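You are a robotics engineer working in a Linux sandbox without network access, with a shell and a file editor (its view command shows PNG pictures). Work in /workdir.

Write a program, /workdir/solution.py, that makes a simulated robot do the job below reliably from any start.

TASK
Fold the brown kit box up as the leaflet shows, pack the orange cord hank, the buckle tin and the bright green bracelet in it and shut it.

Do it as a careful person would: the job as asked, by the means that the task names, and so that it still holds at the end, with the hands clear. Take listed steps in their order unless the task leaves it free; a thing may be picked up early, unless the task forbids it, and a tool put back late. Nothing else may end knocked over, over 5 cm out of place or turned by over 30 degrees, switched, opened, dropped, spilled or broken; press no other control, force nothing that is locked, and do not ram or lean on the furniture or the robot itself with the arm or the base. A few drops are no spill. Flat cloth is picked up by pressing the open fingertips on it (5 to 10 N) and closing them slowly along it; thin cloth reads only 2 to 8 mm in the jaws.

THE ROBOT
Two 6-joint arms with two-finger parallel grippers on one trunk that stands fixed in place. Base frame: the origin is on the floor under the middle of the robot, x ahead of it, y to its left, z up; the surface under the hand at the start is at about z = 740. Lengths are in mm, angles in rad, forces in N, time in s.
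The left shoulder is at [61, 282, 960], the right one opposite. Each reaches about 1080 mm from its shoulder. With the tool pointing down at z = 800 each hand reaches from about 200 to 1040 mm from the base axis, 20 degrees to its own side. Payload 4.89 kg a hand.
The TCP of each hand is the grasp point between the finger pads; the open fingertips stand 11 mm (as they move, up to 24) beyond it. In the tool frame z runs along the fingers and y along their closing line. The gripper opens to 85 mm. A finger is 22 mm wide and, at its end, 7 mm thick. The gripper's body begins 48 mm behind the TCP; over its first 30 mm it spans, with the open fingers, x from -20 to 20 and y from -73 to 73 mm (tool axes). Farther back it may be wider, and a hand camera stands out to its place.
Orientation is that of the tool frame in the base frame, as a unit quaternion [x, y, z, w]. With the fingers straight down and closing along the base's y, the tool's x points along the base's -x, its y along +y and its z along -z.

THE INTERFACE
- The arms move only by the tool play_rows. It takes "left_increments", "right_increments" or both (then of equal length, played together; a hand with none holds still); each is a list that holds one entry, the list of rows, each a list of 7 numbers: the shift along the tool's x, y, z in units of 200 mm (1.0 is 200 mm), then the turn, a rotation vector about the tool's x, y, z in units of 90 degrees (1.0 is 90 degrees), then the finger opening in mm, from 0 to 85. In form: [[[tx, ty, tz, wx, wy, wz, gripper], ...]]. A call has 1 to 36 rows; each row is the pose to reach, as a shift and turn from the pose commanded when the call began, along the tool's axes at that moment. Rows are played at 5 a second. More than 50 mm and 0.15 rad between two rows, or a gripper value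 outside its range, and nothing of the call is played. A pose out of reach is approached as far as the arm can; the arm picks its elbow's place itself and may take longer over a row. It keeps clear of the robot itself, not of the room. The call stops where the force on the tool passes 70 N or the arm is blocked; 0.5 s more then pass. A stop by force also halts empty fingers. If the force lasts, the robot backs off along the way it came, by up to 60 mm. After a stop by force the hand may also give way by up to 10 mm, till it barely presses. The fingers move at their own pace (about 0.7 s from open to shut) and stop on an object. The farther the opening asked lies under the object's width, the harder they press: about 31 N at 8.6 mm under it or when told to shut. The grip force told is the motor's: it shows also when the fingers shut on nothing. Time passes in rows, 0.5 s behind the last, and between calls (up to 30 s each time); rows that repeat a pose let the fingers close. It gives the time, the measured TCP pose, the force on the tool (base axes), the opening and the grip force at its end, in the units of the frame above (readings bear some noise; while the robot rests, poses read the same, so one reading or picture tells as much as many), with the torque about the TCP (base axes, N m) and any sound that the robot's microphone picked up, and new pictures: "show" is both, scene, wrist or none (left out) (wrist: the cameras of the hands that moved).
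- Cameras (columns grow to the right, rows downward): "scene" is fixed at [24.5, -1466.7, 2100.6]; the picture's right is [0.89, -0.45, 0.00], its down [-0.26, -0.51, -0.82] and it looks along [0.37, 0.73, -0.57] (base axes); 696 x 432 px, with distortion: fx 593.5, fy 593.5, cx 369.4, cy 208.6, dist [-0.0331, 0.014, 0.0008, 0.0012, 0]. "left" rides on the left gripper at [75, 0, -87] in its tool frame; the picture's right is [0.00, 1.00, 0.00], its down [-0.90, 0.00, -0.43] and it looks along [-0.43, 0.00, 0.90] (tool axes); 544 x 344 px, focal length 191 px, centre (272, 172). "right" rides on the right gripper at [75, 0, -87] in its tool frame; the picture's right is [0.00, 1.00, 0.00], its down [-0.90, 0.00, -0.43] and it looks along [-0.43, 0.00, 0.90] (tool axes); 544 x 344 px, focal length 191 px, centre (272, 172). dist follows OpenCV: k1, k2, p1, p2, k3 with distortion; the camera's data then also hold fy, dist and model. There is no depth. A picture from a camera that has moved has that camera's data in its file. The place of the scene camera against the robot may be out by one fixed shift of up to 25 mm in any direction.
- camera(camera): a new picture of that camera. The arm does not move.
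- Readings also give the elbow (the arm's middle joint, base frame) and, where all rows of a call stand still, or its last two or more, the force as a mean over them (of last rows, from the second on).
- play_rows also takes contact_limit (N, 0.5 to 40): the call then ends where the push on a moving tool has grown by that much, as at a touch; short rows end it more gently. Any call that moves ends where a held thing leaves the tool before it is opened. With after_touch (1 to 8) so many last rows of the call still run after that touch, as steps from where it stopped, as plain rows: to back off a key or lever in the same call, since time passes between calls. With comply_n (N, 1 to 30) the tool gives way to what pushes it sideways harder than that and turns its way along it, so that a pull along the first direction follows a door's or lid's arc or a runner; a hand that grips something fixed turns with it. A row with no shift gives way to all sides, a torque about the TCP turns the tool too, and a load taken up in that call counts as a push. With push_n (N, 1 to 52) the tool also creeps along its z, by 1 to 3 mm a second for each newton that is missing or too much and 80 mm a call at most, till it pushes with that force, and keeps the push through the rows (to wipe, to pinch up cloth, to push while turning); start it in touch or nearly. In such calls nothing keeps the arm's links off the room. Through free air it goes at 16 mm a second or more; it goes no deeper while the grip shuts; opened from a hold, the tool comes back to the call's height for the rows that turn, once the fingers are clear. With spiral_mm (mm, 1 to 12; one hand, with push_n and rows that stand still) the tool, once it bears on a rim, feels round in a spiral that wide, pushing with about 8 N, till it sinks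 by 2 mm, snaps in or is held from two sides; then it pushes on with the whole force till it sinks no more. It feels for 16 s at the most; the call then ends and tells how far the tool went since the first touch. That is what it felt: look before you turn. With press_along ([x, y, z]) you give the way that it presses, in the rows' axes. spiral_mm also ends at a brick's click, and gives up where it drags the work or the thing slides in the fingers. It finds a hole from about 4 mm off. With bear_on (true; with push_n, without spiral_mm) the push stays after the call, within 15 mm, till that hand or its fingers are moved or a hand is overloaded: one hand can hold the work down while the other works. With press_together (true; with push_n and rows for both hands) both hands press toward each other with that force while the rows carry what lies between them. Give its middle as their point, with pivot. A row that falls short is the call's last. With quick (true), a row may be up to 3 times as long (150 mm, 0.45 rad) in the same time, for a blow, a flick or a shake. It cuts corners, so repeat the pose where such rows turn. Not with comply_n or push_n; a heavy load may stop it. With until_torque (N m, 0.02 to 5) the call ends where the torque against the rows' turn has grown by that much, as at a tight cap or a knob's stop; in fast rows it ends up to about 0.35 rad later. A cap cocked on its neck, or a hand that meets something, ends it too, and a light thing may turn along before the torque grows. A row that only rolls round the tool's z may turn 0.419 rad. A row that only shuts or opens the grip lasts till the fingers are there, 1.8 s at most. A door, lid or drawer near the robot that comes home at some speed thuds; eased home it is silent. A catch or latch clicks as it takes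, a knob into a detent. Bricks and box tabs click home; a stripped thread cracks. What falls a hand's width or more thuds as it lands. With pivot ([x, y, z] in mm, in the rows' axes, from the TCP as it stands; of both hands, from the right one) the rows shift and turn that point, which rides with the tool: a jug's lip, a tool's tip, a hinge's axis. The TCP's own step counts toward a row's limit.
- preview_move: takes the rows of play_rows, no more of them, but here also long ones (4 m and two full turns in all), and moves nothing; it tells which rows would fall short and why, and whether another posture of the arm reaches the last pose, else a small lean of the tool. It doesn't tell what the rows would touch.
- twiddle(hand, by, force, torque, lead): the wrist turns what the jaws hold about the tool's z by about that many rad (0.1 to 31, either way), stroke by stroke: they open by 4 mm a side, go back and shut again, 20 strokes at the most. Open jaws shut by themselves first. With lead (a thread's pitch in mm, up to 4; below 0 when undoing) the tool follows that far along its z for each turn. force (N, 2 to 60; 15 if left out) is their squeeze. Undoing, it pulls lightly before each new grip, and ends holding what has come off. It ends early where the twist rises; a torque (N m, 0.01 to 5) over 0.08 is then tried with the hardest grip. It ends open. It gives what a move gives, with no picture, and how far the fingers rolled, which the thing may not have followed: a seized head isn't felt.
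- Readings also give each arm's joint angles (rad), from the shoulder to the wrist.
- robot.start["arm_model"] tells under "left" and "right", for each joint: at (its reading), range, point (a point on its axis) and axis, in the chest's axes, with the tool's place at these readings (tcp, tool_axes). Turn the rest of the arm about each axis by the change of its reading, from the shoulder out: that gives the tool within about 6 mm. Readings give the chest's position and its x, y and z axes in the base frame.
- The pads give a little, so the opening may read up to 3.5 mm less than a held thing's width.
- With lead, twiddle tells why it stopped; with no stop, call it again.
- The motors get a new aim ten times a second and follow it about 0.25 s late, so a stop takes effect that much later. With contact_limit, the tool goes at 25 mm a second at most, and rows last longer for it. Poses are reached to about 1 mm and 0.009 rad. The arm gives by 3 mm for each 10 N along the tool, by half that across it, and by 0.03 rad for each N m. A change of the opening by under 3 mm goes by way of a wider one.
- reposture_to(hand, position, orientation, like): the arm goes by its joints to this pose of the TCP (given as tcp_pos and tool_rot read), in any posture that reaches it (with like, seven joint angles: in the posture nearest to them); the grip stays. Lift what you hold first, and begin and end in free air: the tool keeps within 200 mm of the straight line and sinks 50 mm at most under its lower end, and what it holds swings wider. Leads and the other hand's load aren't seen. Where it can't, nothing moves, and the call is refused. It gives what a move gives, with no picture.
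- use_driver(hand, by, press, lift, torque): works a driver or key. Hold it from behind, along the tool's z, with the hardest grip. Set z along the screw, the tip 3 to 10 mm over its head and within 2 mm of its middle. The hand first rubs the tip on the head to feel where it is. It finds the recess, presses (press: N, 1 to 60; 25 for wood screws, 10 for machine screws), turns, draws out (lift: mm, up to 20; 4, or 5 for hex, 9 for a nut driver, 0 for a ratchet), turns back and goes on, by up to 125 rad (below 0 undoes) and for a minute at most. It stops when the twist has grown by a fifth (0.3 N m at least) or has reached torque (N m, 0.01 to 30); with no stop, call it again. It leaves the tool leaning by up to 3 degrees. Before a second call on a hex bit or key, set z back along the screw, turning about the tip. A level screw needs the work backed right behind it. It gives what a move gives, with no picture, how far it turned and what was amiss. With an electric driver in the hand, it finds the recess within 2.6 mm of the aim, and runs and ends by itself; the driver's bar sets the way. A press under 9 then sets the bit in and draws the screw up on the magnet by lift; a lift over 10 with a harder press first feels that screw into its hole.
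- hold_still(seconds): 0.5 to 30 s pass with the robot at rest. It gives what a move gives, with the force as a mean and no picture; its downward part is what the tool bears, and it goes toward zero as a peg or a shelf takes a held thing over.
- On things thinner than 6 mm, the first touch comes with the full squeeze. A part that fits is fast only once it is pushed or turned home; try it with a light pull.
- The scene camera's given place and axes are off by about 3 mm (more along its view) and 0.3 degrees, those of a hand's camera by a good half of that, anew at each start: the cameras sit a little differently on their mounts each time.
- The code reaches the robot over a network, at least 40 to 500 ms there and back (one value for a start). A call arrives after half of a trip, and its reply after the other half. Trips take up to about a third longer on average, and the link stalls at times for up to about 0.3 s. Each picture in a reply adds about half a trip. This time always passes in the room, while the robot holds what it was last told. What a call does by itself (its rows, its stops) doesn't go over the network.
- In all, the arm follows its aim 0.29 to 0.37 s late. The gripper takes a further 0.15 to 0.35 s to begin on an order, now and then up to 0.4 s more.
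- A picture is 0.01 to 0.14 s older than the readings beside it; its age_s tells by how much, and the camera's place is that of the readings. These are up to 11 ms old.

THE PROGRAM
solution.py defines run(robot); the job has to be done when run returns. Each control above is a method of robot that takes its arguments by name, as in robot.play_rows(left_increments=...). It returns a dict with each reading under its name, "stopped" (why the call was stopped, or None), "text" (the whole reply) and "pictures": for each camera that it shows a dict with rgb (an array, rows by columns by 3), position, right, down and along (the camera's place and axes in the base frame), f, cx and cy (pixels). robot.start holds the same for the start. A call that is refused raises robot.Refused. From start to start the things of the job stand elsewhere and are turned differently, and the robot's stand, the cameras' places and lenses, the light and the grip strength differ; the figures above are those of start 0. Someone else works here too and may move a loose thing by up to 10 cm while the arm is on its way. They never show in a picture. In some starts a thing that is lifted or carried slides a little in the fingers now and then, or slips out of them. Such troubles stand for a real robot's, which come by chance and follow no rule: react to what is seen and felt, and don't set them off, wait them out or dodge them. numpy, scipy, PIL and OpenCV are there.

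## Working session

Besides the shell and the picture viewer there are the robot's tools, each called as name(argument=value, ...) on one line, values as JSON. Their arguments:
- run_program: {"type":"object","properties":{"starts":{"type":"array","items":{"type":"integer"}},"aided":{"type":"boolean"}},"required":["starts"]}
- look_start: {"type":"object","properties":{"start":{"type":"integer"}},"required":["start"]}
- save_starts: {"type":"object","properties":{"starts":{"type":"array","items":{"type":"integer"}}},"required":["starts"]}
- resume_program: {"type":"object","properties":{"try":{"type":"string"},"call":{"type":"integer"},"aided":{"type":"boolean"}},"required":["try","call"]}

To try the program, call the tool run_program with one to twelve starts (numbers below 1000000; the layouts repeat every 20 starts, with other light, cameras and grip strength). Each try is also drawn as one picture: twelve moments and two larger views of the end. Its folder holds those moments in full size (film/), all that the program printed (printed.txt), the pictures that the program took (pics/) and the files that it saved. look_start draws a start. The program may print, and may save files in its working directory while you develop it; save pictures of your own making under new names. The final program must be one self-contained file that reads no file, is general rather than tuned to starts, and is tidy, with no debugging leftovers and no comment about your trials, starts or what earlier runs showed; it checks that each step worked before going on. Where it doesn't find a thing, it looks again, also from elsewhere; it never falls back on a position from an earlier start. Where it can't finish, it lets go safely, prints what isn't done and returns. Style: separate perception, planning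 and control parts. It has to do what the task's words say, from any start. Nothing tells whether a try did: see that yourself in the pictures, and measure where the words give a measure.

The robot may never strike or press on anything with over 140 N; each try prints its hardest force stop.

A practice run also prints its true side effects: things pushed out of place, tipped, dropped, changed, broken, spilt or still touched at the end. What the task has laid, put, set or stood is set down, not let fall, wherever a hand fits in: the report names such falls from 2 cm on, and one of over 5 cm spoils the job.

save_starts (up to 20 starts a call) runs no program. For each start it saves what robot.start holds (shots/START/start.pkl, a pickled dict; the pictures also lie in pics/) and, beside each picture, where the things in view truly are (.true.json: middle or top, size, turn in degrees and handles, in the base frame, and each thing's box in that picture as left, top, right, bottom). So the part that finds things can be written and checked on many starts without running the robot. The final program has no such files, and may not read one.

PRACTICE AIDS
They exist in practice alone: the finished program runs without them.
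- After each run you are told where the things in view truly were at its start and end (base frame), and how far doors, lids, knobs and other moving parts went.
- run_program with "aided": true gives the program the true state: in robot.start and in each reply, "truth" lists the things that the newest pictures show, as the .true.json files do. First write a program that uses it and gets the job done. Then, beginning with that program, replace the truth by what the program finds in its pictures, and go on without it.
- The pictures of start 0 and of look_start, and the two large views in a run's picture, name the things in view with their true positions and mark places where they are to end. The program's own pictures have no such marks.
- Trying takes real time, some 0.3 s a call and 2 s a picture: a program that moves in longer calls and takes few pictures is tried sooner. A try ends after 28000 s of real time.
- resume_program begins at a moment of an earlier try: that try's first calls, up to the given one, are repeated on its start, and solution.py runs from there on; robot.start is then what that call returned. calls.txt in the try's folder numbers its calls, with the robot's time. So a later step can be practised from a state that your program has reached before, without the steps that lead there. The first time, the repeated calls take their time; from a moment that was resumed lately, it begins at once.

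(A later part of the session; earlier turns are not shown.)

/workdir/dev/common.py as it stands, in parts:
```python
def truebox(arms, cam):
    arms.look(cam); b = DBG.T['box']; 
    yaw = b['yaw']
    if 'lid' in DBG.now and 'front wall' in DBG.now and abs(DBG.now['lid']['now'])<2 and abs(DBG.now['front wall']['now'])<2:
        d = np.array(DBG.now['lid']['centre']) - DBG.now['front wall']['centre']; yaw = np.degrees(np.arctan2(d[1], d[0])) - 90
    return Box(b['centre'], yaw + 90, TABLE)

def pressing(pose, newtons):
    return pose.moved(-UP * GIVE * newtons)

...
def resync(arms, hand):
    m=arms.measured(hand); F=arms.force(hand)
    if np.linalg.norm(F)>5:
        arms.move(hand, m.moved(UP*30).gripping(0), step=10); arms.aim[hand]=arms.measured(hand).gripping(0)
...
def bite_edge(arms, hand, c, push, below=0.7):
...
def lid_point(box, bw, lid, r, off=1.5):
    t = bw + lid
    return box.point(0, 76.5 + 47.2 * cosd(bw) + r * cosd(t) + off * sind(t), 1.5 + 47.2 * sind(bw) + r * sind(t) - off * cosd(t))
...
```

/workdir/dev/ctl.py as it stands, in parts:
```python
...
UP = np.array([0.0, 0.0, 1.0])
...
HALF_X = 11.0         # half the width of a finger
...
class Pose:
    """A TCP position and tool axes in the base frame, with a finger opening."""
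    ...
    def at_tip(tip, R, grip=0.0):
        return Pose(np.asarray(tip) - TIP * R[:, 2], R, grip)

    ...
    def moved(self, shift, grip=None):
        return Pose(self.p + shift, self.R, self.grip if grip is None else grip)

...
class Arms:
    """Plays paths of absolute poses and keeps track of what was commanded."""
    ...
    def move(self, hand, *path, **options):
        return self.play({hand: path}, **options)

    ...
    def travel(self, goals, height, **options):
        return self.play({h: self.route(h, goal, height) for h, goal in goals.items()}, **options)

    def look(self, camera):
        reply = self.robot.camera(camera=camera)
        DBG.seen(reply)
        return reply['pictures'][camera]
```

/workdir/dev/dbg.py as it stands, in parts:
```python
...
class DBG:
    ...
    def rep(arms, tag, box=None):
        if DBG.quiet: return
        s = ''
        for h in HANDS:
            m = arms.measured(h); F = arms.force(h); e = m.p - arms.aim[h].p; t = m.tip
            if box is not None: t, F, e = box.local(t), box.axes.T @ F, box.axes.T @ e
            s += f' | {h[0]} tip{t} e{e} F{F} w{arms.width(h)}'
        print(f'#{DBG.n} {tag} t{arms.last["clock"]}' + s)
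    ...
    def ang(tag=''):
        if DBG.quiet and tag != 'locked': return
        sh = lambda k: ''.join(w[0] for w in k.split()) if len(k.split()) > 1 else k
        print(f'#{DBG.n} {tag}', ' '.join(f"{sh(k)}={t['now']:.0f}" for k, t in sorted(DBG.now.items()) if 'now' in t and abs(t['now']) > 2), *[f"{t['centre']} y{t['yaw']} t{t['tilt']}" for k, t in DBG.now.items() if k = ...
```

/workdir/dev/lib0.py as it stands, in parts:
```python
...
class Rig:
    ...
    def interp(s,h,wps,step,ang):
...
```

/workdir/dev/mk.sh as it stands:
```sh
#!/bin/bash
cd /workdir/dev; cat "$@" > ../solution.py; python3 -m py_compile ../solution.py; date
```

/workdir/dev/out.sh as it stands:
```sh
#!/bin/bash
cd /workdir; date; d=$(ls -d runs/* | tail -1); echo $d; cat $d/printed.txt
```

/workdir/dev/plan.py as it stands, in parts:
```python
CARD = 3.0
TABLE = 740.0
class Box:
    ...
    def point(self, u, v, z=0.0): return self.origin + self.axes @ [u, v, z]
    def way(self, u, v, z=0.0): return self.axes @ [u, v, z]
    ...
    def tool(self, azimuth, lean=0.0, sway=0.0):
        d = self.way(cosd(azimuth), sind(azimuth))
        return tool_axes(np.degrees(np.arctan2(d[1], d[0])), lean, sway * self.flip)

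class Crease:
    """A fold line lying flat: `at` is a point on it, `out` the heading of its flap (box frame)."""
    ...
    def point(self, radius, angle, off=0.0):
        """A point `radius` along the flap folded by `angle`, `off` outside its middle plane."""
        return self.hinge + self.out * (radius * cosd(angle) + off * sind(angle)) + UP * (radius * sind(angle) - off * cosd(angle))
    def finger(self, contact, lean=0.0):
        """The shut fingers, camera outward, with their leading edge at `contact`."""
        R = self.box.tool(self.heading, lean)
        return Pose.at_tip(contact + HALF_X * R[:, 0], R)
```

```bash
cd /workdir; dev/out.sh | cut -c1-200 | head -36
```

```text
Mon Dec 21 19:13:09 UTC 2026
runs/024_start4
#63 bite 4.0 t204.0 | l tip[ 0.7 30.9  8.3] e[ 3.9  0.1 20.9] F[-1.7 -0.  45. ] w0.0 | r tip[  -0.2 -186.7   -0.1] e[-0.2 -4.4  0.6] F[  0.9 -12.2   2.1] w0.0
#64 lifted t209.8 | l tip[ 0.7 31.1  8.3] e[ 3.9  0.3 20.9] F[-1.6  0.2 44.9] w0.0 | r tip[  0.  -89.4  78.5] e[-0.  -0.4  0.5] F[-0.1 -1.7  1.9] w0.0
#65  fw=52 iw=12 lbe=94 lfe=94 ls=91 rbe=96 rfe=92 rs=91 wt=64 [679.0, -1.0, 741.0] y0.0 t0
#67 rest fw=25 lbe=94 lfe=94 ls=91 rbe=96 rfe=92 rs=91 wt=33 [679.0, -1.0, 741.0] y0.0 t0
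width 30.9
   >> 71  [] stopped in row 5 (right hand): the held thing left the tool; the c
      settled by [0.  0.4 0. ] [0.1 0.3 0. ]
#80 locked fw=90 iw=100 lbe=94 lfe=90 ls=90 rbe=96 rfe=90 rs=91 wt=79 [679.0, -2.0, 741.0] y0.0 t0
   >> 112  ['heard: click, click'] 
#117 seat t355.9 | l tip[-57.2 331.9 214.2] e[ 0.9 -0.2 -1.8] F[ 0.2 -0.6 -0.3] w0.0 | r tip[ -0.8 -62.   36.9] e[-1.1  1.1  1.8] F[0.5 1.  3.9] w0.0
#118  fw=90 iw=98 lbe=94 lfe=90 ls=90 lf=99 rbe=95 rfe=90 rs=91 wt=81 [676.0, -13.0, 760.0] y0.0 t14
#120 stop t360.9 | l tip[-57.1 331.8 214.1] e[ 1.  -0.3 -1.9] F[-1.6 -0.5 -0.7] w0.0 | r tip[ -1.9 -85.1  12.6] e[-1.9  1.1  1.1] F[0.1 0.4 0.2] w0.0
#121  fw=90 iw=98 lbe=94 lfe=90 ls=90 lf=99 rbe=95 rfe=90 rs=91 wt=81 [677.0, -2.0, 741.0] y0.0 t0
#124 hold t367.7 | l tip[-57.5 331.9 214.4] e[ 0.6 -0.2 -1.6] F[-0.2  0.2 -0.2] w0.0 | r tip[ -0.7 -66.3  55.9] e[0.8 0.7 9.1] F[-0.7  0.8 19.2] w0.0
#125  fw=90 iw=98 lbe=94 lfe=90 ls=90 lf=99 rbe=95 rfe=90 rs=91 wt=81 [677.0, -2.0, 742.0] y0.0 t0
#128 bite 2.8 t375.9 | l tip[  1.1 278.5  -0.3] e[1.2 2.  0.4] F[-0.   7.6  4.2] w0.0 | r tip[ -0.9 -66.8  55.9] e[0.6 0.2 9.1] F[-0.2 -0.  19.7] w0.0
#129 lift t381.3 | l tip[ -0.  196.6 152.7] e[ 0.1 -0.4 -1.9] F[ 0.   0.8 -0.2] w0.0 | r tip[ -0.7 -67.6  55.8] e[ 0.8 -0.5  9. ] F[-0.7 -2.8 19.4] w0.0
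#130  fw=90 iw=98 lfe=90 llw=94 ls=90 lid=36 lf=99 rfe=90 rlw=95 rs=91 wt=81 [677.0, -3.0, 744.0] y0.0 t2
#131 free t384.0 | l tip[  0.4 283.3  32. ] e[ 0.5 -1.  -2.7] F[0.7 1.1 0.8] w0.0 | r tip[ -0.8 -66.7  56. ] e[0.7 0.3 9.2] F[ 0.5 -0.2 19.7] w0.0
#132  fw=90 iw=98 lfe=90 llw=94 ls=90 lid=11 lf=99 rfe=90 rlw=95 rs=91 wt=81 [677.0, -3.0, 741.0] y0.0 t0
#133 upright t390.7 | l tip[  0.2  48.9 155.5] e[ 0.3 -0.7 -1.8] F[ 0.2 -0.1  0.1] w0.0 | r tip[ -0.4 -68.9  55.9] e[ 1.1 -1.8  9.2] F[ 0.1 -6.9 19. ] w0.0
#134  bw=3 fw=91 iw=96 lbe=94 lfe=91 ls=90 lid=31 rbe=95 rfe=91 rs=91 wt=83 [677.0, -7.0, 741.0] y-1.0 t0
#135 lid 35 t393.4 | l tip[  0.3  20.8 144. ] e[ 0.4 -0.7 -1.5] F[-0.2 -0.1 -0.2] w0.0 | r tip[ -0.4 -68.8  55.9] e[ 1.1 -1.7  9.2] F[ 0.2 -6.8 19. ] w0.0
#136  bw=3 fw=91 iw=96 lbe=94 lfe=91 ls=90 lid=31 rbe=95 rfe=91 rs=91 wt=83 [677.0, -7.0, 741.0] y-1.0 t0
#137 lid 48 t396.0 | l tip[  0.7   0.1 126.9] e[ 0.8 -1.  -1.6] F[-0.1 -0.  -0. ] w0.0 | r tip[ -0.5 -68.6  55.9] e[ 1.  -1.5  9.2] F[ 0.  -6.2 18.9] w0.0
#138  bw=3 fw=91 iw=96 lbe=94 lfe=91 ls=90 lid=31 rbe=95 rfe=91 rs=91 wt=83 [677.0, -7.0, 741.0] y-1.0 t0
#139 lid 56 t398.4 | l tip[  0.5  -9.4 114. ] e[ 0.6 -0.  -1.9] F[-0.1 -0.1  0. ] w0.0 | r tip[ -0.5 -68.5  56. ] e[ 1.  -1.4  9.2] F[ 0.5 -5.8 19.1] w0.0
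#140  bw=3 fw=91 iw=96 lbe=94 lfe=91 ls=90 lid=31 rbe=95 rfe=91 rs=91 wt=83 [677.0, -7.0, 741.0] y-1.0 t0
   >> 141  [] stopped in row 3 (left hand): the force on the tool changed by as 
      settled by [-0.1  0.1  0. ] [ 0.  -0.1  0. ]
#143 lid 64 t403.0 | l tip[  1.1 -16.6 108.7] e[-0.5 -0.1 -0.3] F[ 0.5 -0.5 -0.5] w0.0 | r tip[ -0.4 -67.6  56. ] e[ 1.2 -0.6  9.1] F[-4.2  0.1 21.4] w0.0
#144  bw=3 fw=90 iw=90 lbe=94 lfe=90 ls=90 lid=31 rbe=95 rfe=90 rs=91 wt=89 [677.0, -6.0, 741.0] y-1.0 t0
#145 press t410.5 | l tip[  1.6 -17.2 108. ] e[ 0.  -0.5  3. ] F[-0.1  0.   5.6] w0.0 | r tip[ -0.2 -67.5  55.9] e[ 1.4 -0.5  9. ] F[-3.5 -0.7 21. ] w0.0
#146  bw=3 fw=90 iw=89 lbe=94 lfe=90 ls=90 lid=31 rbe=95 rfe=90 rs=91 wt=90 [678.0, -6.0, 741.0] y0.0 t0
```

```bash
cd /workdir/dev; sed -n 106,114p ../runs/024*/calls.txt; cat >> common.py <<'E'

def close_lid(arms, box):
    F,L=box.front,box.back
    def see(tag, cam=None):
        DBG.rep(arms,tag,box); arms.look(cam or F); DBG.ang()
    p=Pose.at_tip(box.point(0,-71,50.5),box.tool(270))
    arms.travel({F:p.moved(UP*15)},TABLE+110)
    arms.move(F,p.moved(UP*3),pressing(p,30),step=3,rest=2); see('seat')
    c=Crease(box,(0,76.5),90,191.6)
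    R2=box.tool(90,-35)
    p2=Pose.at_tip(box.point(0,-75,50)+HALF_X*R2[:,0],R2)
    arms.travel({F:p2.moved(UP*15)},TABLE+90)
    arms.move(F,p2.moved(UP*3),pressing(p2,30),step=4,rest=2); see('hold')
    bite=bite_edge(arms,L,c,7)
    arms.move(L,*[c.finger(c.point(c.length-np.interp(a,[0,30,85],[bite,3.5,3.5]),a,CARD/2)-UP*0.7) for a in np.linspace(0,85,14)[1:]],step=15,rest=12); see('lift')
    arms.move(L,*[c.finger(c.point(c.length+r,a,CARD/2)) for a,r in ((70,0),(55,10),(35,20),(18,20))],step=25); see('free')
    path=[c.finger(box.point(0,250,60))]
    path+=[c.finger(c.point(186,a,CARD/2)-UP*35) for a in np.linspace(35,80,6)]
    path+=[c.finger(lid_point(box,bw,20,112)) for bw in (80,90)]
    arms.move(L,*path,step=15,rest=2); see('upright')
    for lid in (35,48,56,64,72,78,84,90):
        st=arms.move(L,c.finger(lid_point(box,90,lid,114+lid/30)),step=10,contact_limit=10,rest=2); see('lid %d'%lid)
        if st: break
        if lid==56:
            p=Pose.at_tip(box.point(0,-79,20)-HALF_X*R2[:,0],R2)
            arms.move(F,p2.moved(UP*3),p2.moved(UP*8+box.way(0,-45)),p.moved(box.way(0,-15)),p.moved(box.way(0,-2)),step=10,rest=1); see('stop')
    arms.move(L,arms.aim[L].moved(-UP*4),step=2,rest=30); see('press')
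    arms.move(L,arms.aim[L].moved(UP*7),step=3,rest=2); see('ease')
    arms.move(L,arms.aim[L].moved(UP*100),step=10,rest=2); see('off')
    arms.move(F,arms.aim[F].moved(box.way(0,-30)),arms.aim[F].moved(UP*120+box.way(0,-90)),step=15,rest=10); see('free')
    arms.robot.hold_still(seconds=20); see('later')
E
cat > e15.py <<'E'
def run(robot):
    arms = Arms(robot); box=truebox(arms,'right'); DBG.ang('start'); DBG.rep(arms,'start',box)
    resync(arms,box.front)
    close_lid(arms,box)
E
./mk.sh ctl.py dbg.py plan.py common.py e15.py
```

```text
106 321.4 s play_rows
107 323.7 s play_rows
108 326.5 s play_rows
109 328.5 s play_rows
110 333.1 s play_rows
111 339.8 s hold_still
112 342.8 s play_rows
113 346.7 s play_rows
114 346.9 s camera
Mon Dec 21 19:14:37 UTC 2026
```

resume_program(try="024_start4", call=113, aided=true)

```text
start 4: the program ran to its end; ended at 458 s after 49 calls; force stops 1, the hardest at 70 N; side effects: none; picture: runs/025_start4/film.png
truly, at the start (base frame, mm): brown kit box middle [810.0, -25.0, 741.0], turned 7.0 degrees; orange cord hank middle [893.0, 331.0, 750.0], turned -47.0 degrees; brown kit box inside top [809.0, -24.0, 743.0], turned 7.0 degrees; buckle tin middle [967.0, -237.0, 749.0], turned -52.0 degrees; bright green bracelet middle [784.0, -339.0, 749.0], turned -34.0 degrees; brown kit box left lid wing middle [686.0, 159.0, 741.0], turned to 0.0 degrees (shut 90.0, open 0.0); brown kit box left back ear middle [688.0, 60.0, 741.0], turned to 0.0 degrees (shut 90.0, open 0.0); brown kit box left side middle [700.0, -39.0, 741.0], turned to 0.0 degrees (shut 90.0, open 0.0); brown kit box lid middle [785.0, 168.0, 741.0], turned to 0.0 degrees (shut 90.0, open 0.0); brown kit box lid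 flap middle [774.0, 258.0, 741.0], turned to 0.0 degrees (shut 90.0, open 0.0); brown kit box back wall middle [797.0, 74.0, 741.0], turned to -0.0 degrees (shut 90.0, open 0.0); brown kit box left front ear middle [713.0, -141.0, 741.0], turned to -0.0 degrees (shut 90.0, open 0.0)
truly, at the end (base frame, mm): brown kit box middle [684.0, 1.0, 742.0], turned 4.0 degrees; orange cord hank middle [893.0, 331.0, 750.0], turned -47.0 degrees; brown kit box inside top [684.0, 3.0, 743.0], turned 4.0 degrees; buckle tin middle [967.0, -237.0, 749.0], turned -52.0 degrees; bright green bracelet middle [784.0, -339.0, 749.0], turned -34.0 degrees; brown kit box inner wall middle [695.0, -152.0, 742.0], turned to 0.1 degrees (shut 90.0, open 0.0); brown kit box wall top middle [693.0, -126.0, 742.0], turned to -0.1 degrees (shut 90.0, open 0.0); brown kit box front wall middle [691.0, -99.0, 742.0], turned to 0.0 degrees (shut 90.0, open 0.0); brown kit box right front ear middle [747.0, -65.0, 765.0], turned to 94.7 degrees (shut 90.0, open 0.0); brown kit box left front ear middle [632.0, -74.0, 765.0], turned to 93.5 degrees (shut 90.0, open 0.0); brown kit box right side middle [771.0, 7.0, 765.0], turned to 89.6 degrees (shut 90.0, open 0.0); brown kit box left side middle [598.0, -5.0, 765.0], turned to 90.3 degrees (shut 90.0, open 0.0); brown kit box right back ear middle [739.0, 77.0, 765.0], turned to 94.0 degrees (shut 90.0, open 0.0); brown kit box left back ear middle [619.0, 68.0, 765.0], turned to 93.6 degrees (shut 90.0, open 0.0); brown kit box back wall middle [677.0, 101.0, 742.0], turned to -0.0 degrees (shut 90.0, open 0.0); brown kit box lid middle [671.0, 196.0, 741.0], turned to 0.0 degrees (shut 90.0, open 0.0)
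truly, parts that move: brown kit box left lid wing turns from 90 (shut) to 0 (open) degrees: 0 at the start, -2.4 to 1 on the way, 1 at the end; brown kit box left back ear turns from 90 (shut) to 0 (open) degrees: 0 at the start, -54.1 to 164.9 on the way, 93.6 at the end; brown kit box left side turns from 90 (shut) to 0 (open) degrees: 0 at the start, -0.7 to 153.3 on the way, 90.3 at the end; brown kit box lid turns from 90 (shut) to 0 (open) degrees: 0 at the start, -0.1 to 0.3 on the way, 0 at the end; brown kit box lid flap turns from 90 (shut) to 0 (open) degrees: 0 at the start, -0.1 to 0.4 on the way, -0 at the end; brown kit box back wall turns from 90 (shut) to 0 (open) degrees: -0 at the start, -0.4 to 0.3 on the way, -0 at the end; brown kit box left front ear turns from 90 (shut) to 0 (open) degrees: -0 at the start, -54.1 to 164.3 on the way, 93.5 at the end; brown kit box front wall turns from 90 (shut) to 0 (open) degrees: -0 at the start, -0 to 1 on the way, 0 at the end
, 742.0] y4.0 t0
#27 stop t407.6 | l tip[ -1.3  -7.4 115.3] e[-1.1  0.3  0.6] F[ 0.5  0.1 -0.6] w0.0 | r tip[ -1.7 -89.2  10.6] e[-1.5  0.8 -3.1] F[-0.6  0.5  0. ] w0.3
#28  lbe=94 lfe=94 ls=90 rbe=94 rfe=95 rs=90 [684.0, 1.0, 742.0] y4.0 t0
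#29 lid 64 t409.7 | l tip[ -1.5 -16.  101.8] e[-1.3  0.2  0.8] F[ 0.1  0.2 -0. ] w0.0 | r tip[ -1.8 -89.4  10.7] e[-1.5  0.6 -3. ] F[-0.  -0.1  0.3] w0.3
#30  lbe=94 lfe=94 ls=90 rbe=94 rfe=95 rs=90 [684.0, 1.0, 742.0] y4.0 t0
#31 lid 72 t411.9 | l tip[ -1.6 -23.   87. ] e[-1.5 -0.3  0.9] F[ 0.1 -0.  -0.3] w0.0 | r tip[ -1.8 -89.4  10.7] e[-1.5  0.6 -3. ] F[ 0.1 -0.   0.2] w0.3
#32  lbe=94 lfe=94 ls=90 rbe=94 rfe=95 rs=90 [684.0, 1.0, 742.0] y4.0 t0
#33 lid 78 t413.9 | l tip[ -1.7 -25.9  74.7] e[-1.6  0.3  0.3] F[-0.1 -0.  -0.1] w0.0 | r tip[ -1.8 -89.4  10.7] e[-1.5  0.6 -3. ] F[-0.  -0.1 -0.1] w0.3
#34  lbe=94 lfe=94 ls=90 rbe=94 rfe=95 rs=90 [684.0, 1.0, 742.0] y4.0 t0
#35 lid 84 t415.9 | l tip[ -2.  -28.3  63.5] e[-1.9  0.2  1.1] F[-0.1  0.  -0.2] w0.0 | r tip[ -1.8 -89.4  10.7] e[-1.5  0.6 -3. ] F[ 0.  -0.4  0.2] w0.3
#36  lbe=94 lfe=94 ls=90 rbe=94 rfe=95 rs=90 [684.0, 1.0, 742.0] y4.0 t0
#37 lid 90 t417.9 | l tip[ -1.9 -29.1  50.8] e[-1.8  0.5  0.6] F[-0.2  0.7  0.7] w0.0 | r tip[ -1.8 -89.3  10.7] e[-1.5  0.6 -3.1] F[ 0.1 -0.5 -0.7] w0.3
#38  lbe=94 lfe=94 ls=90 rbe=94 rfe=95 rs=90 [684.0, 1.0, 742.0] y4.0 t0
#39 press t425.4 | l tip[ -2.  -29.8  47.1] e[-1.9 -0.1  0.9] F[0.3 1.8 1.3] w0.0 | r tip[ -1.7 -89.5  10.6] e[-1.5  0.4 -3.2] F[-0.3 -1.8 -1.2] w0.3
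#40  lbe=94 lfe=94 ls=90 rbe=94 rfe=95 rs=90 [684.0, 1.0, 742.0] y4.0 t0
#41 ease t427.5 | l tip[ -2.2 -29.6  54. ] e[-2.1 -0.   0.8] F[-0.2  0.2 -0.4] w0.0 | r tip[ -1.8 -89.4  10.8] e[-1.5  0.6 -2.9] F[ 0.  -0.4  0.2] w0.3
#42  lbe=94 lfe=94 ls=90 rbe=94 rfe=95 rs=90 [684.0, 1.0, 742.0] y4.0 t0
#43 off t431.0 | l tip[ -1.2 -29.2 154.2] e[-1.   0.3  1. ] F[-0.2 -0.   0.1] w0.0 | r tip[ -1.7 -89.3  10.7] e[-1.5  0.7 -3. ] F[ 0.2 -0.2 -0.1] w0.3
#44  lbe=94 lfe=94 ls=90 rbe=94 rfe=95 rs=90 [684.0, 1.0, 742.0] y4.0 t0
#45 free t436.3 | l tip[ -1.2 -29.2 154.1] e[-1.   0.3  0.9] F[0.1 0.  0.2] w0.0 | r tip[  -1.6 -178.8  130.4] e[-1.3  1.2 -3.3] F[ 0.1 -0.2 -0.1] w0.3
#46  lbe=94 lfe=94 ls=90 rbe=94 rfe=95 rs=90 [684.0, 1.0, 742.0] y4.0 t0
#46 later t436.3 | l tip[ -1.2 -29.2 154.1] e[-1.   0.3  0.9] F[0.1 0.  0.2] w0.0 | r tip[  -1.6 -178.8  130.4] e[-1.3  1.2 -3.3] F[ 0.1 -0.2 -0.1] w0.3
#47  lbe=94 lfe=94 ls=90 rbe=94 rfe=95 rs=90 [684.0, 1.0, 742.0] y4.0 t0
```

```bash
cd /workdir; dev/out.sh | cut -c1-200 | head -22
```

```text
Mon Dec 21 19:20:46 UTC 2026
runs/025_start4
#1 start lbe=94 lfe=94 ls=90 rbe=94 rfe=95 rs=90 [685.0, 14.0, 742.0] y4.0 t0
#1 start t344.5 | l tip[-41.5 319.1 215.9] e[0. 0. 0.] F[-0.2  0.2 -0.3] w0.0 | r tip[  4.9 147.3   8.1] e[0. 0. 0.] F[-4.2 -2.1 59.8] w0.3
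   SHORT right [ -2.2   0.5 -29.4]
#4 seat t356.5 | l tip[-40.6 319.6 215.2] e[ 1.   0.5 -0.7] F[-0.3 -0.1  0. ] w0.0 | r tip[ -0.9 -70.1  33.8] e[-0.7  0.9 -3.2] F[-0.2 -0.1  0. ] w0.3
#5  lbe=94 lfe=94 ls=90 rbe=94 rfe=95 rs=90 [682.0, 13.0, 742.0] y4.0 t0
#7 hold t365.8 | l tip[-40.6 319.7 215.3] e[ 0.9  0.6 -0.6] F[-0.4  0.   0.1] w0.0 | r tip[ -1.2 -65.7  39.5] e[-0.9  0.3 -3.3] F[ 0.  -0.4 -0.1] w0.3
#8  lbe=94 lfe=94 ls=90 rbe=94 rfe=95 rs=90 [682.0, 13.0, 742.0] y4.0 t0
#11 bite 2.8 t374.7 | l tip[  0.2 277.    2.6] e[0.2 0.7 3.3] F[0.1 2.8 6.9] w0.0 | r tip[ -1.3 -65.5  39.7] e[-1.   0.4 -3.1] F[-0.1  0.   0.1] w0.3
#12 bite 4.5 t376.3 | l tip[  0.1 275.    2.8] e[0.2 0.3 3.5] F[-0.5  3.   7.3] w0.0 | r tip[ -1.3 -65.5  39.7] e[-1.   0.4 -3.1] F[-0.  -0.1  0.2] w0.3
#13 bite 6.1 t378.0 | l tip[  0.  273.4   2.9] e[0.1 0.3 3.6] F[0.1 2.7 7.1] w0.0 | r tip[ -1.3 -65.5  39.7] e[-1.   0.4 -3.1] F[-0.2 -0.1  0. ] w0.3
#15 lift t387.2 | l tip[ -1.  105.3 188.8] e[-0.9 -0.1  0.7] F[ 0.2  0.1 -0.2] w0.0 | r tip[ -1.2 -65.6  39.6] e[-0.9  0.4 -3.2] F[ 0.  -0.1  0.1] w0.3
#16  lbe=94 lfe=94 ls=90 rbe=94 rfe=95 rs=90 [684.0, 1.0, 742.0] y4.0 t0
#17 free t390.5 | l tip[ -1.3 289.1  66.9] e[-1.1 -0.1  1.4] F[-0.4 -0.1  0.5] w0.0 | r tip[ -1.2 -65.7  39.6] e[-0.9  0.3 -3.2] F[0.2 1.6 0. ] w0.3
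#18  lbe=94 lfe=94 ls=90 rbe=94 rfe=95 rs=90 [684.0, 1.0, 742.0] y4.0 t0
#19 upright t395.9 | l tip[ -1.6  50.8 155.7] e[-1.5  0.2  1.2] F[ 0.2 -0.4  0.3] w0.0 | r tip[ -1.2 -65.6  39.6] e[-0.9  0.4 -3.2] F[ 0.3 -0.  -0.1] w0.3
#20  lbe=94 lfe=94 ls=90 rbe=94 rfe=95 rs=90 [684.0, 1.0, 742.0] y4.0 t0
#21 lid 35 t398.6 | l tip[ -1.6  22.6 144.7] e[-1.4 -0.1  0.8] F[ 0.2  0.  -0.1] w0.0 | r tip[ -1.2 -65.7  39.6] e[-0.9  0.3 -3.2] F[ 0.2 -0.2 -0.1] w0.3
#22  lbe=94 lfe=94 ls=90 rbe=94 rfe=95 rs=90 [684.0, 1.0, 742.0] y4.0 t0
#23 lid 48 t401.1 | l tip[ -1.4   2.8 128. ] e[-1.3  0.2  0.8] F[ 0.2 -0.1  0.2] w0.0 | r tip[ -1.2 -65.6  39.6] e[-0.9  0.4 -3.2] F[ 0.2 -0.1 -0.2] w0.3
#24  lbe=94 lfe=94 ls=90 rbe=94 rfe=95 rs=90 [684.0, 1.0, 742.0] y4.0 t0
```

```bash
cd /workdir/dev; ./mk.sh ctl.py dbg.py plan.py common.py e14.py
```

```text
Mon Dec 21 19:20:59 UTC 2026
```

run_program(starts=[4,2], aided=true)

```text
start 4: the program ran to its end; ended at 463 s after 164 calls; force stops 0; side effects: none; picture: runs/026_start4/film.png
truly, at the start (base frame, mm): brown kit box middle [810.0, -25.0, 741.0], turned 7.0 degrees; orange cord hank middle [893.0, 331.0, 750.0], turned -47.0 degrees; brown kit box inside top [809.0, -24.0, 743.0], turned 7.0 degrees; buckle tin middle [967.0, -237.0, 749.0], turned -52.0 degrees; bright green bracelet middle [784.0, -339.0, 749.0], turned -34.0 degrees; brown kit box left lid wing middle [686.0, 159.0, 741.0], turned to 0.0 degrees (shut 90.0, open 0.0); brown kit box left back ear middle [688.0, 60.0, 741.0], turned to 0.0 degrees (shut 90.0, open 0.0); brown kit box left side middle [700.0, -39.0, 741.0], turned to 0.0 degrees (shut 90.0, open 0.0); brown kit box lid middle [785.0, 168.0, 741.0], turned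 to 0.0 degrees (shut 90.0, open 0.0); brown kit box lid flap middle [774.0, 258.0, 741.0], turned to 0.0 degrees (shut 90.0, open 0.0); brown kit box back wall middle [797.0, 74.0, 741.0], turned to -0.0 degrees (shut 90.0, open 0.0); brown kit box left front ear middle [713.0, -141.0, 741.0], turned to -0.0 degrees (shut 90.0, open 0.0)
truly, at the end (base frame, mm): brown kit box middle [676.0, -4.0, 741.0], turned 0.0 degrees; orange cord hank middle [893.0, 331.0, 750.0], turned -47.0 degrees; brown kit box inside top [676.0, -3.0, 743.0], turned 0.0 degrees; buckle tin middle [967.0, -237.0, 749.0], turned -52.0 degrees; bright green bracelet middle [784.0, -339.0, 749.0], turned -34.0 degrees; brown kit box lid flap middle [676.0, 45.0, 908.0], turned to 98.4 degrees (shut 90.0, open 0.0); brown kit box lid middle [676.0, 82.0, 847.0], turned to 54.8 degrees (shut 90.0, open 0.0); brown kit box wall top middle [676.0, -78.0, 789.0], turned to 90.5 degrees (shut 90.0, open 0.0); brown kit box right lid wing middle [756.0, 64.0, 845.0], turned to 93.8 degrees (shut 90.0, open 0.0); brown kit box left lid wing middle [595.0, 64.0, 845.0], turned to 94.1 degrees (shut 90.0, open 0.0); brown kit box inner wall middle [676.0, -74.0, 765.0], turned to 88.6 degrees (shut 90.0, open 0.0); brown kit box front wall middle [676.0, -81.0, 765.0], turned to 89.4 degrees (shut 90.0, open 0.0); brown kit box right side middle [762.0, -4.0, 765.0], turned to 90.5 degrees (shut 90.0, open 0.0); brown kit box left side middle [589.0, -4.0, 765.0], turned to 90.0 degrees (shut 90.0, open 0.0); brown kit box right back ear middle [735.0, 69.0, 765.0], turned to 89.3 degrees (shut 90.0, open 0.0); brown kit box left back ear middle [616.0, 69.0, 765.0], turned to 88.7 degrees (shut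 90.0, open 0.0)
truly, parts that move: brown kit box left lid wing turns from 90 (shut) to 0 (open) degrees: 0 at the start, -0.6 to 159.3 on the way, 94.1 at the end; brown kit box left back ear turns from 90 (shut) to 0 (open) degrees: 0 at the start, -51.3 to 164.8 on the way, 88.7 at the end; brown kit box left side turns from 90 (shut) to 0 (open) degrees: 0 at the start, -0.3 to 152.5 on the way, 90 at the end; brown kit box lid turns from 90 (shut) to 0 (open) degrees: 0 at the start, -0.1 to 91.9 on the way, 54.8 at the end; brown kit box lid flap turns from 90 (shut) to 0 (open) degrees: 0 at the start, 0 to 166.3 on the way, 98.4 at the end; brown kit box back wall turns from 90 (shut) to 0 (open) degrees: -0 at the start, -0.4 to 0.3 on the way, -0.1 at the end; brown kit box left front ear turns from 90 (shut) to 0 (open) degrees: -0 at the start, -51.4 to 165.1 on the way, 89.6 at the end; brown kit box front wall turns from 90 (shut) to 0 (open) degrees: -0 at the start, -0 to 90.8 on the way, 89.4 at the end
 -1.1 -89.5  13.9] e[-1.1  0.5  0.2] F[-0.4 -0.5 -0.4] w0.0
#145  fw=89 iw=89 lfe=90 llw=94 ls=90 lid=63 lf=99 rfe=90 rlw=94 rs=90 wt=90 [676.0, -5.0, 741.0] y0.0 t0
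#146 lid 72 t417.5 | l tip[ -0.3 -23.5  84.4] e[-0.3 -0.8 -1.7] F[0.1 0.6 0.8] w0.0 | r tip[ -1.1 -89.4  13.9] e[-1.1  0.6  0.2] F[-0.3 -0.3 -0.2] w0.0
#147  fw=89 iw=89 lfe=90 llw=94 ls=90 lid=72 lf=99 rfe=90 rlw=94 rs=90 wt=90 [676.0, -5.0, 741.0] y0.0 t0
#148 lid 78 t419.6 | l tip[ -0.7 -27.4  73.4] e[-0.6 -1.2 -1. ] F[0.  0.8 0.6] w0.0 | r tip[ -1.1 -89.4  13.9] e[-1.1  0.6  0.2] F[-0.2 -0.4 -0.1] w0.0
#149  fw=89 iw=89 lfe=90 llw=94 ls=90 lid=78 lf=98 rfe=90 rlw=94 rs=90 wt=90 [676.0, -5.0, 741.0] y0.0 t0
#150 lid 84 t421.5 | l tip[ -0.9 -29.6  61.1] e[-0.9 -1.1 -1.3] F[0.4 0.  1.1] w0.0 | r tip[ -1.1 -89.4  13.9] e[-1.1  0.6  0.2] F[-0.2 -0.5 -0.2] w0.0
#151  fw=89 iw=89 lfe=90 llw=94 ls=90 lid=84 lf=98 rfe=90 rlw=94 rs=90 wt=90 [676.0, -5.0, 741.0] y0.0 t0
#152 lid 90 t423.5 | l tip[ -0.1 -30.5  49.5] e[-0.1 -0.8 -0.7] F[0.6 2.6 2.9] w0.0 | r tip[ -1.1 -89.7  13.6] e[-1.1  0.2 -0.2] F[-0.1 -2.2 -2.1] w0.0
#153  fw=89 iw=89 lfe=90 llw=94 ls=90 lid=90 lf=98 rfe=90 rlw=94 rs=90 wt=90 [676.0, -5.0, 741.0] y0.0 t0
#154 press t431.0 | l tip[ -0.1 -29.9  46. ] e[ 0.  -0.2 -0.2] F[-0.1  2.6  3.1] w0.0 | r tip[ -1.1 -89.7  13.7] e[-1.1  0.2 -0.2] F[ 0.1 -2.7 -2.2] w0.0
#155  fw=89 iw=89 lfe=90 llw=94 ls=90 lid=92 lf=98 rfe=90 rlw=94 rs=90 wt=90 [676.0, -4.0, 741.0] y0.0 t0
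#156 ease t433.2 | l tip[ -1.1 -30.4  51.6] e[-1.1 -0.8 -1.6] F[ 0.3  1.9 -0.1] w0.0 | r tip[ -0.9 -89.9  14.2] e[-0.9 -0.   0.4] F[-0.3 -1.8  0.8] w0.0
#157  fw=89 iw=89 lfe=90 llw=94 ls=90 lid=90 lf=98 rfe=90 rlw=94 rs=90 wt=90 [676.0, -4.0, 741.0] y0.0 t0
#158 off t436.7 | l tip[ -0.1 -30.1 152. ] e[-0.1 -0.6 -1.2] F[-0.   0.1  0.1] w0.0 | r tip[ -0.9 -89.7  13.8] e[-0.9  0.3  0.1] F[ 0.1 -0.1 -0.1] w0.0
#159  fw=89 iw=89 lfe=90 llw=94 ls=90 lid=55 lf=98 rfe=90 rlw=94 rs=90 wt=90 [676.0, -4.0, 741.0] y0.0 t0
#160 free t442.1 | l tip[ -0.1 -30.1 152. ] e[-0.1 -0.6 -1.2] F[ 0.  -0.1  0.2] w0.0 | r tip[  -1.4 -180.   133.8] e[-1.4 -0.   0.1] F[-0.  -0.1 -0.1] w0.0
#161  fw=89 iw=89 lfe=90 llw=94 ls=90 lid=55 lf=98 rfe=90 rlw=94 rs=90 wt=90 [676.0, -4.0, 741.0] y0.0 t0
#161 later t442.1 | l tip[ -0.1 -30.1 152. ] e[-0.1 -0.6 -1.2] F[ 0.  -0.1  0.2] w0.0 | r tip[  -1.4 -180.   133.8] e[-1.4 -0.   0.1] F[-0.  -0.1 -0.1] w0.0
#162  fw=89 iw=89 lfe=90 llw=94 ls=90 lid=55 lf=98 rfe=90 rlw=94 rs=90 wt=90 [676.0, -4.0, 741.0] y0.0 t0

start 2: the program ran to its end; ended at 245 s after 86 calls; force stops 0; side effects: kit box is still touched; picture: runs/026_start2/film.png
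truly, at the start (base frame, mm): brown kit box middle [811.0, -11.0, 741.0], turned 20.0 degrees; orange cord hank middle [910.0, 491.0, 750.0], turned -25.0 degrees; brown kit box inside top [810.0, -9.0, 743.0], turned 20.0 degrees; buckle tin middle [721.0, -263.0, 749.0], turned 91.0 degrees; bright green bracelet middle [912.0, -328.0, 749.0], turned 156.0 degrees; brown kit box lid flap middle [711.0, 257.0, 741.0], turned to 0.0 degrees (shut 90.0, open 0.0); brown kit box lid middle [743.0, 172.0, 741.0], turned to 0.0 degrees (shut 90.0, open 0.0); brown kit box left lid wing middle [648.0, 140.0, 741.0], turned to 0.0 degrees (shut 90.0, open 0.0); brown kit box right lid wing middle [835.0, 210.0, 741.0], turned to 0.0 degrees (shut 90.0, open 0.0); brown kit box back wall middle [776.0, 83.0, 741.0], turned to -0.0 degrees (shut 90.0, open 0.0); brown kit box left back ear middle [673.0, 44.0, 741.0], turned to 0.0 degrees (shut 90.0, open 0.0); brown kit box right back ear middle [879.0, 121.0, 741.0], turned to 0.0 degrees (shut 90.0, open 0.0); brown kit box left front ear middle [744.0, -145.0, 741.0], turned to -0.0 degrees (shut 90.0, open 0.0); brown kit box left side middle [708.0, -49.0, 741.0], turned to 0.0 degrees (shut 90.0, open 0.0); brown kit box inner wall middle [865.0, -155.0, 741.0], turned to 0.0 degrees (shut 90.0, open 0.0); brown kit box right side middle [914.0, 28.0, 741.0], turned to 0.0 degrees (shut 90.0, open 0.0)
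truly, at the end (base frame, mm): brown kit box middle [680.0, -1.0, 741.0], turned 0.0 degrees; orange cord hank middle [910.0, 491.0, 750.0], turned -25.0 degrees; brown kit box inside top [680.0, 1.0, 743.0], turned 0.0 degrees; buckle tin middle [721.0, -263.0, 749.0], turned 91.0 degrees; bright green bracelet middle [912.0, -328.0, 749.0], turned 156.0 degrees; brown kit box back wall middle [679.0, 99.0, 741.0], turned to 0.4 degrees (shut 90.0, open 0.0); brown kit box left back ear middle [619.0, 71.0, 765.0], turned to 92.7 degrees (shut 90.0, open 0.0); brown kit box right back ear middle [739.0, 70.0, 764.0], turned to 96.1 degrees (shut 90.0, open 0.0); brown kit box left side middle [593.0, -1.0, 765.0], turned to 89.5 degrees (shut 90.0, open 0.0); brown kit box right side middle [766.0, 0.0, 765.0], turned to 91.9 degrees (shut 90.0, open 0.0); brown kit box right front ear middle [737.0, -71.0, 764.0], turned to 95.6 degrees (shut 90.0, open 0.0); brown kit box left front ear middle [623.0, -73.0, 765.0], turned to 93.4 degrees (shut 90.0, open 0.0); brown kit box front wall middle [681.0, -101.0, 742.0], turned to 0.9 degrees (shut 90.0, open 0.0); brown kit box wall top middle [681.0, -128.0, 742.0], turned to -0.2 degrees (shut 90.0, open 0.0); brown kit box inner wall middle [681.0, -154.0, 743.0], turned to -0.2 degrees (shut 90.0, open 0.0); brown kit box lid middle [679.0, 194.0, 742.0], turned to -0.4 degrees (shut 90.0, open 0.0)
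truly, parts that move: brown kit box lid flap turns from 90 (shut) to 0 (open) degrees: 0 at the start, 0 to 0.2 on the way, 0.2 at the end; brown kit box lid turns from 90 (shut) to 0 (open) degrees: 0 at the start, -0.4 to 0.2 on the way, -0.4 at the end; brown kit box left lid wing turns from 90 (shut) to 0 (open) degrees: 0 at the start, 0 to 0.3 on the way, 0.2 at the end; brown kit box right lid wing turns from 90 (shut) to 0 (open) degrees: 0 at the start, 0 to 0.2 on the way, 0.2 at the end; brown kit box back wall turns from 90 (shut) to 0 (open) degrees: -0 at the start, -0.3 to 0.4 on the way, 0.4 at the end; brown kit box left back ear turns from 90 (shut) to 0 (open) degrees: 0 at the start, -51.9 to 162.6 on the way, 92.7 at the end; brown kit box right back ear turns from 90 (shut) to 0 (open) degrees: 0 at the start, -68.6 to 166.4 on the way, 96.1 at the end; brown kit box left front ear turns from 90 (shut) to 0 (open) degrees: -0 at the start, -52 to 163.7 on the way, 93.4 at the end
   >> 59  [] stopped in row 3 (right hand): the held thing left the tool; the c
      settled by [-0.1  0.   0.1] [0.2 0.3 0. ]
#69 bite 4.0 t210.0 | l tip[-0.7 30.   8.4] e[ 4.4 -0.2 20. ] F[ 1.4  2.4 44. ] w0.0 | r tip[  -1.9 -186.9    0.2] e[-1.9 -4.6  0.9] F[ -0.1 -12.9   1. ] w0.2
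#70 bite 2.8 t211.5 | l tip[-0.7 30.1  8.4] e[ 4.4 -0.1 20. ] F[ 1.5  2.1 44.3] w0.0 | r tip[  -1.9 -186.9    0.5] e[-1.9 -3.5  1.2] F[-0.1 -8.5  0.2] w0.2
#71 lifted t217.2 | l tip[-0.7 30.1  8.4] e[ 4.4 -0.1 20. ] F[ 1.1  2.  44. ] w0.0 | r tip[ -0.7 -89.4  79.3] e[-0.7 -0.4  1.3] F[-0.1  0.2 -0. ] w0.2
#72  lbe=93 lfe=93 ls=90 rbe=96 rfe=96 rs=92 [680.0, -1.0, 741.0] y0.0 t0
#74 rest lbe=93 lfe=93 ls=90 rbe=96 rfe=96 rs=92 [680.0, -1.0, 741.0] y0.0 t0
width 30.3
#85 locked lbe=93 lfe=93 ls=90 rbe=96 rfe=96 rs=92 [680.0, -1.0, 741.0] y0.0 t0
```

```bash
cd /workdir; for d in $(ls -d runs/* | tail -2); do echo $d; cut -c1-190 $d/printed.txt | sed 's/lbe=[0-9]* //; s/rbe=[0-9]* //; s/lfe=[0-9]* //; s/rfe=[0-9]* //; s/ w0.[0-9]//g; s/ e\[[^]]*\]//g'; done
```

```text
runs/026_start2
   >> 59  [] stopped in row 3 (right hand): the held thing left the tool; the c
      settled by [-0.1  0.   0.1] [0.2 0.3 0. ]
#69 bite 4.0 t210.0 | l tip[-0.7 30.   8.4] F[ 1.4  2.4 44. ] | r tip[  -1.9 -186.9    0.2] F[ -0.1 -12.9   1. ]
#70 bite 2.8 t211.5 | l tip[-0.7 30.1  8.4] F[ 1.5  2.1 44.3] | r tip[  -1.9 -186.9    0.5] F[-0.1 -8.5  0.2]
#71 lifted t217.2 | l tip[-0.7 30.1  8.4] F[ 1.1  2.  44. ] | r tip[ -0.7 -89.4  79.3] F[-0.1  0.2 -0. ]
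#72  ls=90 rs=92 [680.0, -1.0, 741.0] y0.0 t0
#74 rest ls=90 rs=92 [680.0, -1.0, 741.0] y0.0 t0
width 30.3
#85 locked ls=90 rs=92 [680.0, -1.0, 741.0] y0.0 t0
runs/026_start4
   >> 60  [] stopped in row 10 (right hand): the held thing left the tool; the 
      settled by [0.1 0.2 0.1] [-0.4  0.3  0. ]
#66 bite 4.0 t208.2 | l tip[ 2.5 31.6  8.6] F[ 4.1  0.8 44.6] | r tip[  -0.6 -186.2    0.1] F[ -1.7 -10.5   2.3]
#67 lifted t214.0 | l tip[ 2.4 31.7  8.6] F[ 4.3  0.4 44.9] | r tip[ -0.7 -89.   78.5] F[-0.6 -2.   2.1]
#68  fw=54 iw=12 ls=88 rs=88 wt=61 [680.0, -2.0, 741.0] y0.0 t0
#70 rest fw=26 ls=88 rs=88 wt=31 [680.0, -2.0, 741.0] y0.0 t0
   >> 73  [] stopped in row 14 (right hand): the held thing left the tool; the 
      settled by [0.4 0.2 0. ] [0.  0.  0.1]
width 30.3
   >> 76  [] stopped in row 4 (right hand): the held thing left the tool; the c
      settled by [0.4 0.5 0.2] [ 0.5  0.3 -0.1]
#85 locked fw=90 iw=100 ls=90 rs=91 wt=79 [680.0, -2.0, 741.0] y0.0 t0
   >> 97  ['heard: click, click'] 
#121 seat t365.8 | l tip[-56.3 332.7 214.3] F[-0.1  0.2 -0.1] | r tip[ -0.7 -69.4  49.5] F[-6.5  0.3 24.8]
#122  fw=90 iw=89 ls=90 lf=99 rs=90 wt=90 [675.0, -4.0, 742.0] y0.0 t0
#124 hold t375.2 | l tip[-56.3 332.7 214.4] F[-0.3 -0.2 -0.1] | r tip[ -0.5 -65.2  55.7] F[-6.2 -0.2 26.6]
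#125  fw=90 iw=89 ls=90 lf=99 rs=90 wt=90 [675.0, -4.0, 742.0] y0.0 t0
#128 bite 2.8 t383.4 | l tip[ -0.7 277.6  -0.2] F[-1.7  6.7  4.9] | r tip[ -0.1 -65.1  55.6] F[-4.9 -0.3 26.5]
#130 lift t392.7 | l tip[ -0.3 105.  186.6] F[-0.7  0.6  1.3] | r tip[  0.5 -65.4  55.6] F[-3.6 -0.6 26.3]
#131  fw=90 iw=89 llw=94 ls=90 lid=26 lf=99 rlw=94 rs=90 wt=90 [676.0, -4.0, 741.0] y0.0 t0
#132 free t396.0 | l tip[ -0.5 287.8  64.6] F[-0.5 -0.3 -0.3] | r tip[  0.6 -65.4  55.6] F[-2.8 -0.8 26.9]
#133  fw=90 iw=89 llw=94 ls=90 lid=9 lf=99 rlw=94 rs=90 wt=90 [676.0, -4.0, 741.0] y0.0 t0
#134 upright t401.3 | l tip[ -0.8  49.9 153.5] F[ 0.2  0.3 -0.2] | r tip[  0.7 -65.7  55.5] F[-2.9 -1.2 26.4]
#135  fw=90 iw=89 llw=94 ls=90 lid=22 lf=99 rlw=94 rs=90 wt=90 [676.0, -4.0, 742.0] y0.0 t0
#136 lid 35 t404.0 | l tip[ -0.7  22.1 142.6] F[0.4 1.2 0.4] | r tip[  0.7 -65.8  55.4] F[-2.6 -2.3 26.2]
#137  fw=90 iw=89 llw=94 ls=90 lid=34 lf=99 rlw=94 rs=90 wt=90 [676.0, -4.0, 743.0] y0.0 t1
#138 lid 48 t406.6 | l tip[ -0.1   1.7 125.6] F[0.1 0.6 0.1] | r tip[  0.8 -65.4  55.4] F[-2.4 -1.3 26.4]
#139  fw=90 iw=89 llw=94 ls=90 lid=47 lf=99 rlw=94 rs=90 wt=90 [676.0, -4.0, 742.0] y0.0 t0
#140 lid 56 t408.8 | l tip[ -0.7  -8.5 114.1] F[-0.1  0.9  0.7] | r tip[  0.9 -65.1  55.7] F[-1.8 -1.5 26.3]
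#141  fw=90 iw=89 llw=94 ls=90 lid=55 lf=99 rlw=94 rs=90 wt=90 [676.0, -4.0, 742.0] y0.0 t0
#142 stop t413.1 | l tip[ -0.3  -8.5 113.7] F[-0.2  1.   0.5] | r tip[ -1.  -89.5  14.1] F[ 1.  -0.4  0.4]
#143  fw=89 iw=89 llw=94 ls=90 lid=55 lf=99 rlw=94 rs=90 wt=90 [676.0, -5.0, 741.0] y0.0 t0
#144 lid 64 t415.2 | l tip[ -0.6 -17.3  99.9] F[-0.2  0.6  0.3] | r tip[ -1.1 -89.5  13.9] F[-0.4 -0.5 -0.4]
#145  fw=89 iw=89 llw=94 ls=90 lid=63 lf=99 rlw=94 rs=90 wt=90 [676.0, -5.0, 741.0] y0.0 t0
#146 lid 72 t417.5 | l tip[ -0.3 -23.5  84.4] F[0.1 0.6 0.8] | r tip[ -1.1 -89.4  13.9] F[-0.3 -0.3 -0.2]
#147  fw=89 iw=89 llw=94 ls=90 lid=72 lf=99 rlw=94 rs=90 wt=90 [676.0, -5.0, 741.0] y0.0 t0
#148 lid 78 t419.6 | l tip[ -0.7 -27.4  73.4] F[0.  0.8 0.6] | r tip[ -1.1 -89.4  13.9] F[-0.2 -0.4 -0.1]
#149  fw=89 iw=89 llw=94 ls=90 lid=78 lf=98 rlw=94 rs=90 wt=90 [676.0, -5.0, 741.0] y0.0 t0
#150 lid 84 t421.5 | l tip[ -0.9 -29.6  61.1] F[0.4 0.  1.1] | r tip[ -1.1 -89.4  13.9] F[-0.2 -0.5 -0.2]
#151  fw=89 iw=89 llw=94 ls=90 lid=84 lf=98 rlw=94 rs=90 wt=90 [676.0, -5.0, 741.0] y0.0 t0
#152 lid 90 t423.5 | l tip[ -0.1 -30.5  49.5] F[0.6 2.6 2.9] | r tip[ -1.1 -89.7  13.6] F[-0.1 -2.2 -2.1]
#153  fw=89 iw=89 llw=94 ls=90 lid=90 lf=98 rlw=94 rs=90 wt=90 [676.0, -5.0, 741.0] y0.0 t0
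#154 press t431.0 | l tip[ -0.1 -29.9  46. ] F[-0.1  2.6  3.1] | r tip[ -1.1 -89.7  13.7] F[ 0.1 -2.7 -2.2]
#155  fw=89 iw=89 llw=94 ls=90 lid=92 lf=98 rlw=94 rs=90 wt=90 [676.0, -4.0, 741.0] y0.0 t0
#156 ease t433.2 | l tip[ -1.1 -30.4  51.6] F[ 0.3  1.9 -0.1] | r tip[ -0.9 -89.9  14.2] F[-0.3 -1.8  0.8]
#157  fw=89 iw=89 llw=94 ls=90 lid=90 lf=98 rlw=94 rs=90 wt=90 [676.0, -4.0, 741.0] y0.0 t0
#158 off t436.7 | l tip[ -0.1 -30.1 152. ] F[-0.   0.1  0.1] | r tip[ -0.9 -89.7  13.8] F[ 0.1 -0.1 -0.1]
#159  fw=89 iw=89 llw=94 ls=90 lid=55 lf=98 rlw=94 rs=90 wt=90 [676.0, -4.0, 741.0] y0.0 t0
#160 free t442.1 | l tip[ -0.1 -30.1 152. ] F[ 0.  -0.1  0.2] | r tip[  -1.4 -180.   133.8] F[-0.  -0.1 -0.1]
#161  fw=89 iw=89 llw=94 ls=90 lid=55 lf=98 rlw=94 rs=90 wt=90 [676.0, -4.0, 741.0] y0.0 t0
#161 later t442.1 | l tip[ -0.1 -30.1 152. ] F[ 0.  -0.1  0.2] | r tip[  -1.4 -180.   133.8] F[-0.  -0.1 -0.1]
#162  fw=89 iw=89 llw=94 ls=90 lid=55 lf=98 rlw=94 rs=90 wt=90 [676.0, -4.0, 741.0] y0.0 t0
```

```bash
cd /workdir; cat dev/tmpl.py | head -60; ls runs/026_start4/pics | tail -30 | grep png | tr '\n' ' '; ls runs/026_start4/film
```

```text
import json,pickle,numpy as np,cv2
S=3; us=np.arange(-150,150,1/S); vs=np.arange(-195,320,1/S)
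V,U=np.meshgrid(vs,us)
stack=[]
for s in range(20):
    d=pickle.load(open(f'shots/{s}/start.pkl','rb'))
    T={}
    for c in ('scene','left','right'):
        for t in json.load(open(f'shots/{s}/pics/000_{c}.true.json'))['things']: T[t['name']]=t
    c=np.array(T['brown kit box']['centre'])
    if 'brown kit box lid flap' not in T: continue
    v=np.array(T['brown kit box lid flap']['centre'])-c; a=np.arctan2(v[1],v[0])-np.pi/2
    for cam in ('left','right'):
        p=d['pictures'][cam]
        for sg in (1,-1):
            P=np.stack([c[0]+np.cos(a)*U*sg-np.sin(a)*V,c[1]+np.sin(a)*U*sg+np.cos(a)*V,U*0+742.8],-1)-p['position']
            z=P@p['along']; x=p['cx']+p['f']*(P@p['right'])/z; y=p['cy']+p['f']*(P@p['down'])/z
            im=cv2.remap(p['rgb'],x.astype('f4')-.5,y.astype('f4')-.5,cv2.INTER_CUBIC).astype('f4')
            im[im.max(-1)<75]=np.nan
            im[(y>200)]=np.nan
            stack.append(im.astype('f2'))
out=np.zeros(U.shape+(3,),'f4')
for i in range(0,U.shape[0],50): out[i:i+50]=np.nanmedian(np.array([s[i:i+50] for s in stack],'f4'),0)
im=np.nan_to_num(out)[:,:,::-1].astype('u1').copy()
for v in range(-180,320,20): cv2.line(im,(int((v+195)*S),0),(int((v+195)*S),12),(255,255,255)); cv2.putText(im,str(v),(int((v+195)*S)-12,26),0,.4,(255,255,255))
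for u in range(-140,150,20): cv2.line(im,(0,int((u+150)*S)),(12,int((u+150)*S)),(255,255,255)); cv2.putText(im,str(u),(14,int((u+150)*S)+4),0,.4,(255,255,255))
cv2.imwrite('tmp/a.png',im)
m=(out[...,0]-out[...,2])>0
cs,_=cv2.findContours(m.astype('u1'),cv2.RETR_EXTERNAL,cv2.CHAIN_APPROX_NONE); cc=max(cs,key=len)
print([(round(float(us[q[1]]),1),round(float(vs[q[0]]),1)) for q in cv2.approxPolyDP(cc,2.0,True)[:,0] if us[q[1]]>-1])
172_right.png 174_right.png 176_right.png 178_right.png 180_right.png 183_right.png 185_right.png 187_right.png 189_right.png 191_right.png 193_right.png 195_right.png 197_right.png 200_right.png 202_right.png 00_0s.png
01_26s.png
02_46s.png
03_75s.png
04_99s.png
05_130s.png
06_162s.png
07_206s.png
08_246s.png
09_309s.png
10_372s.png
11_463s.png
```

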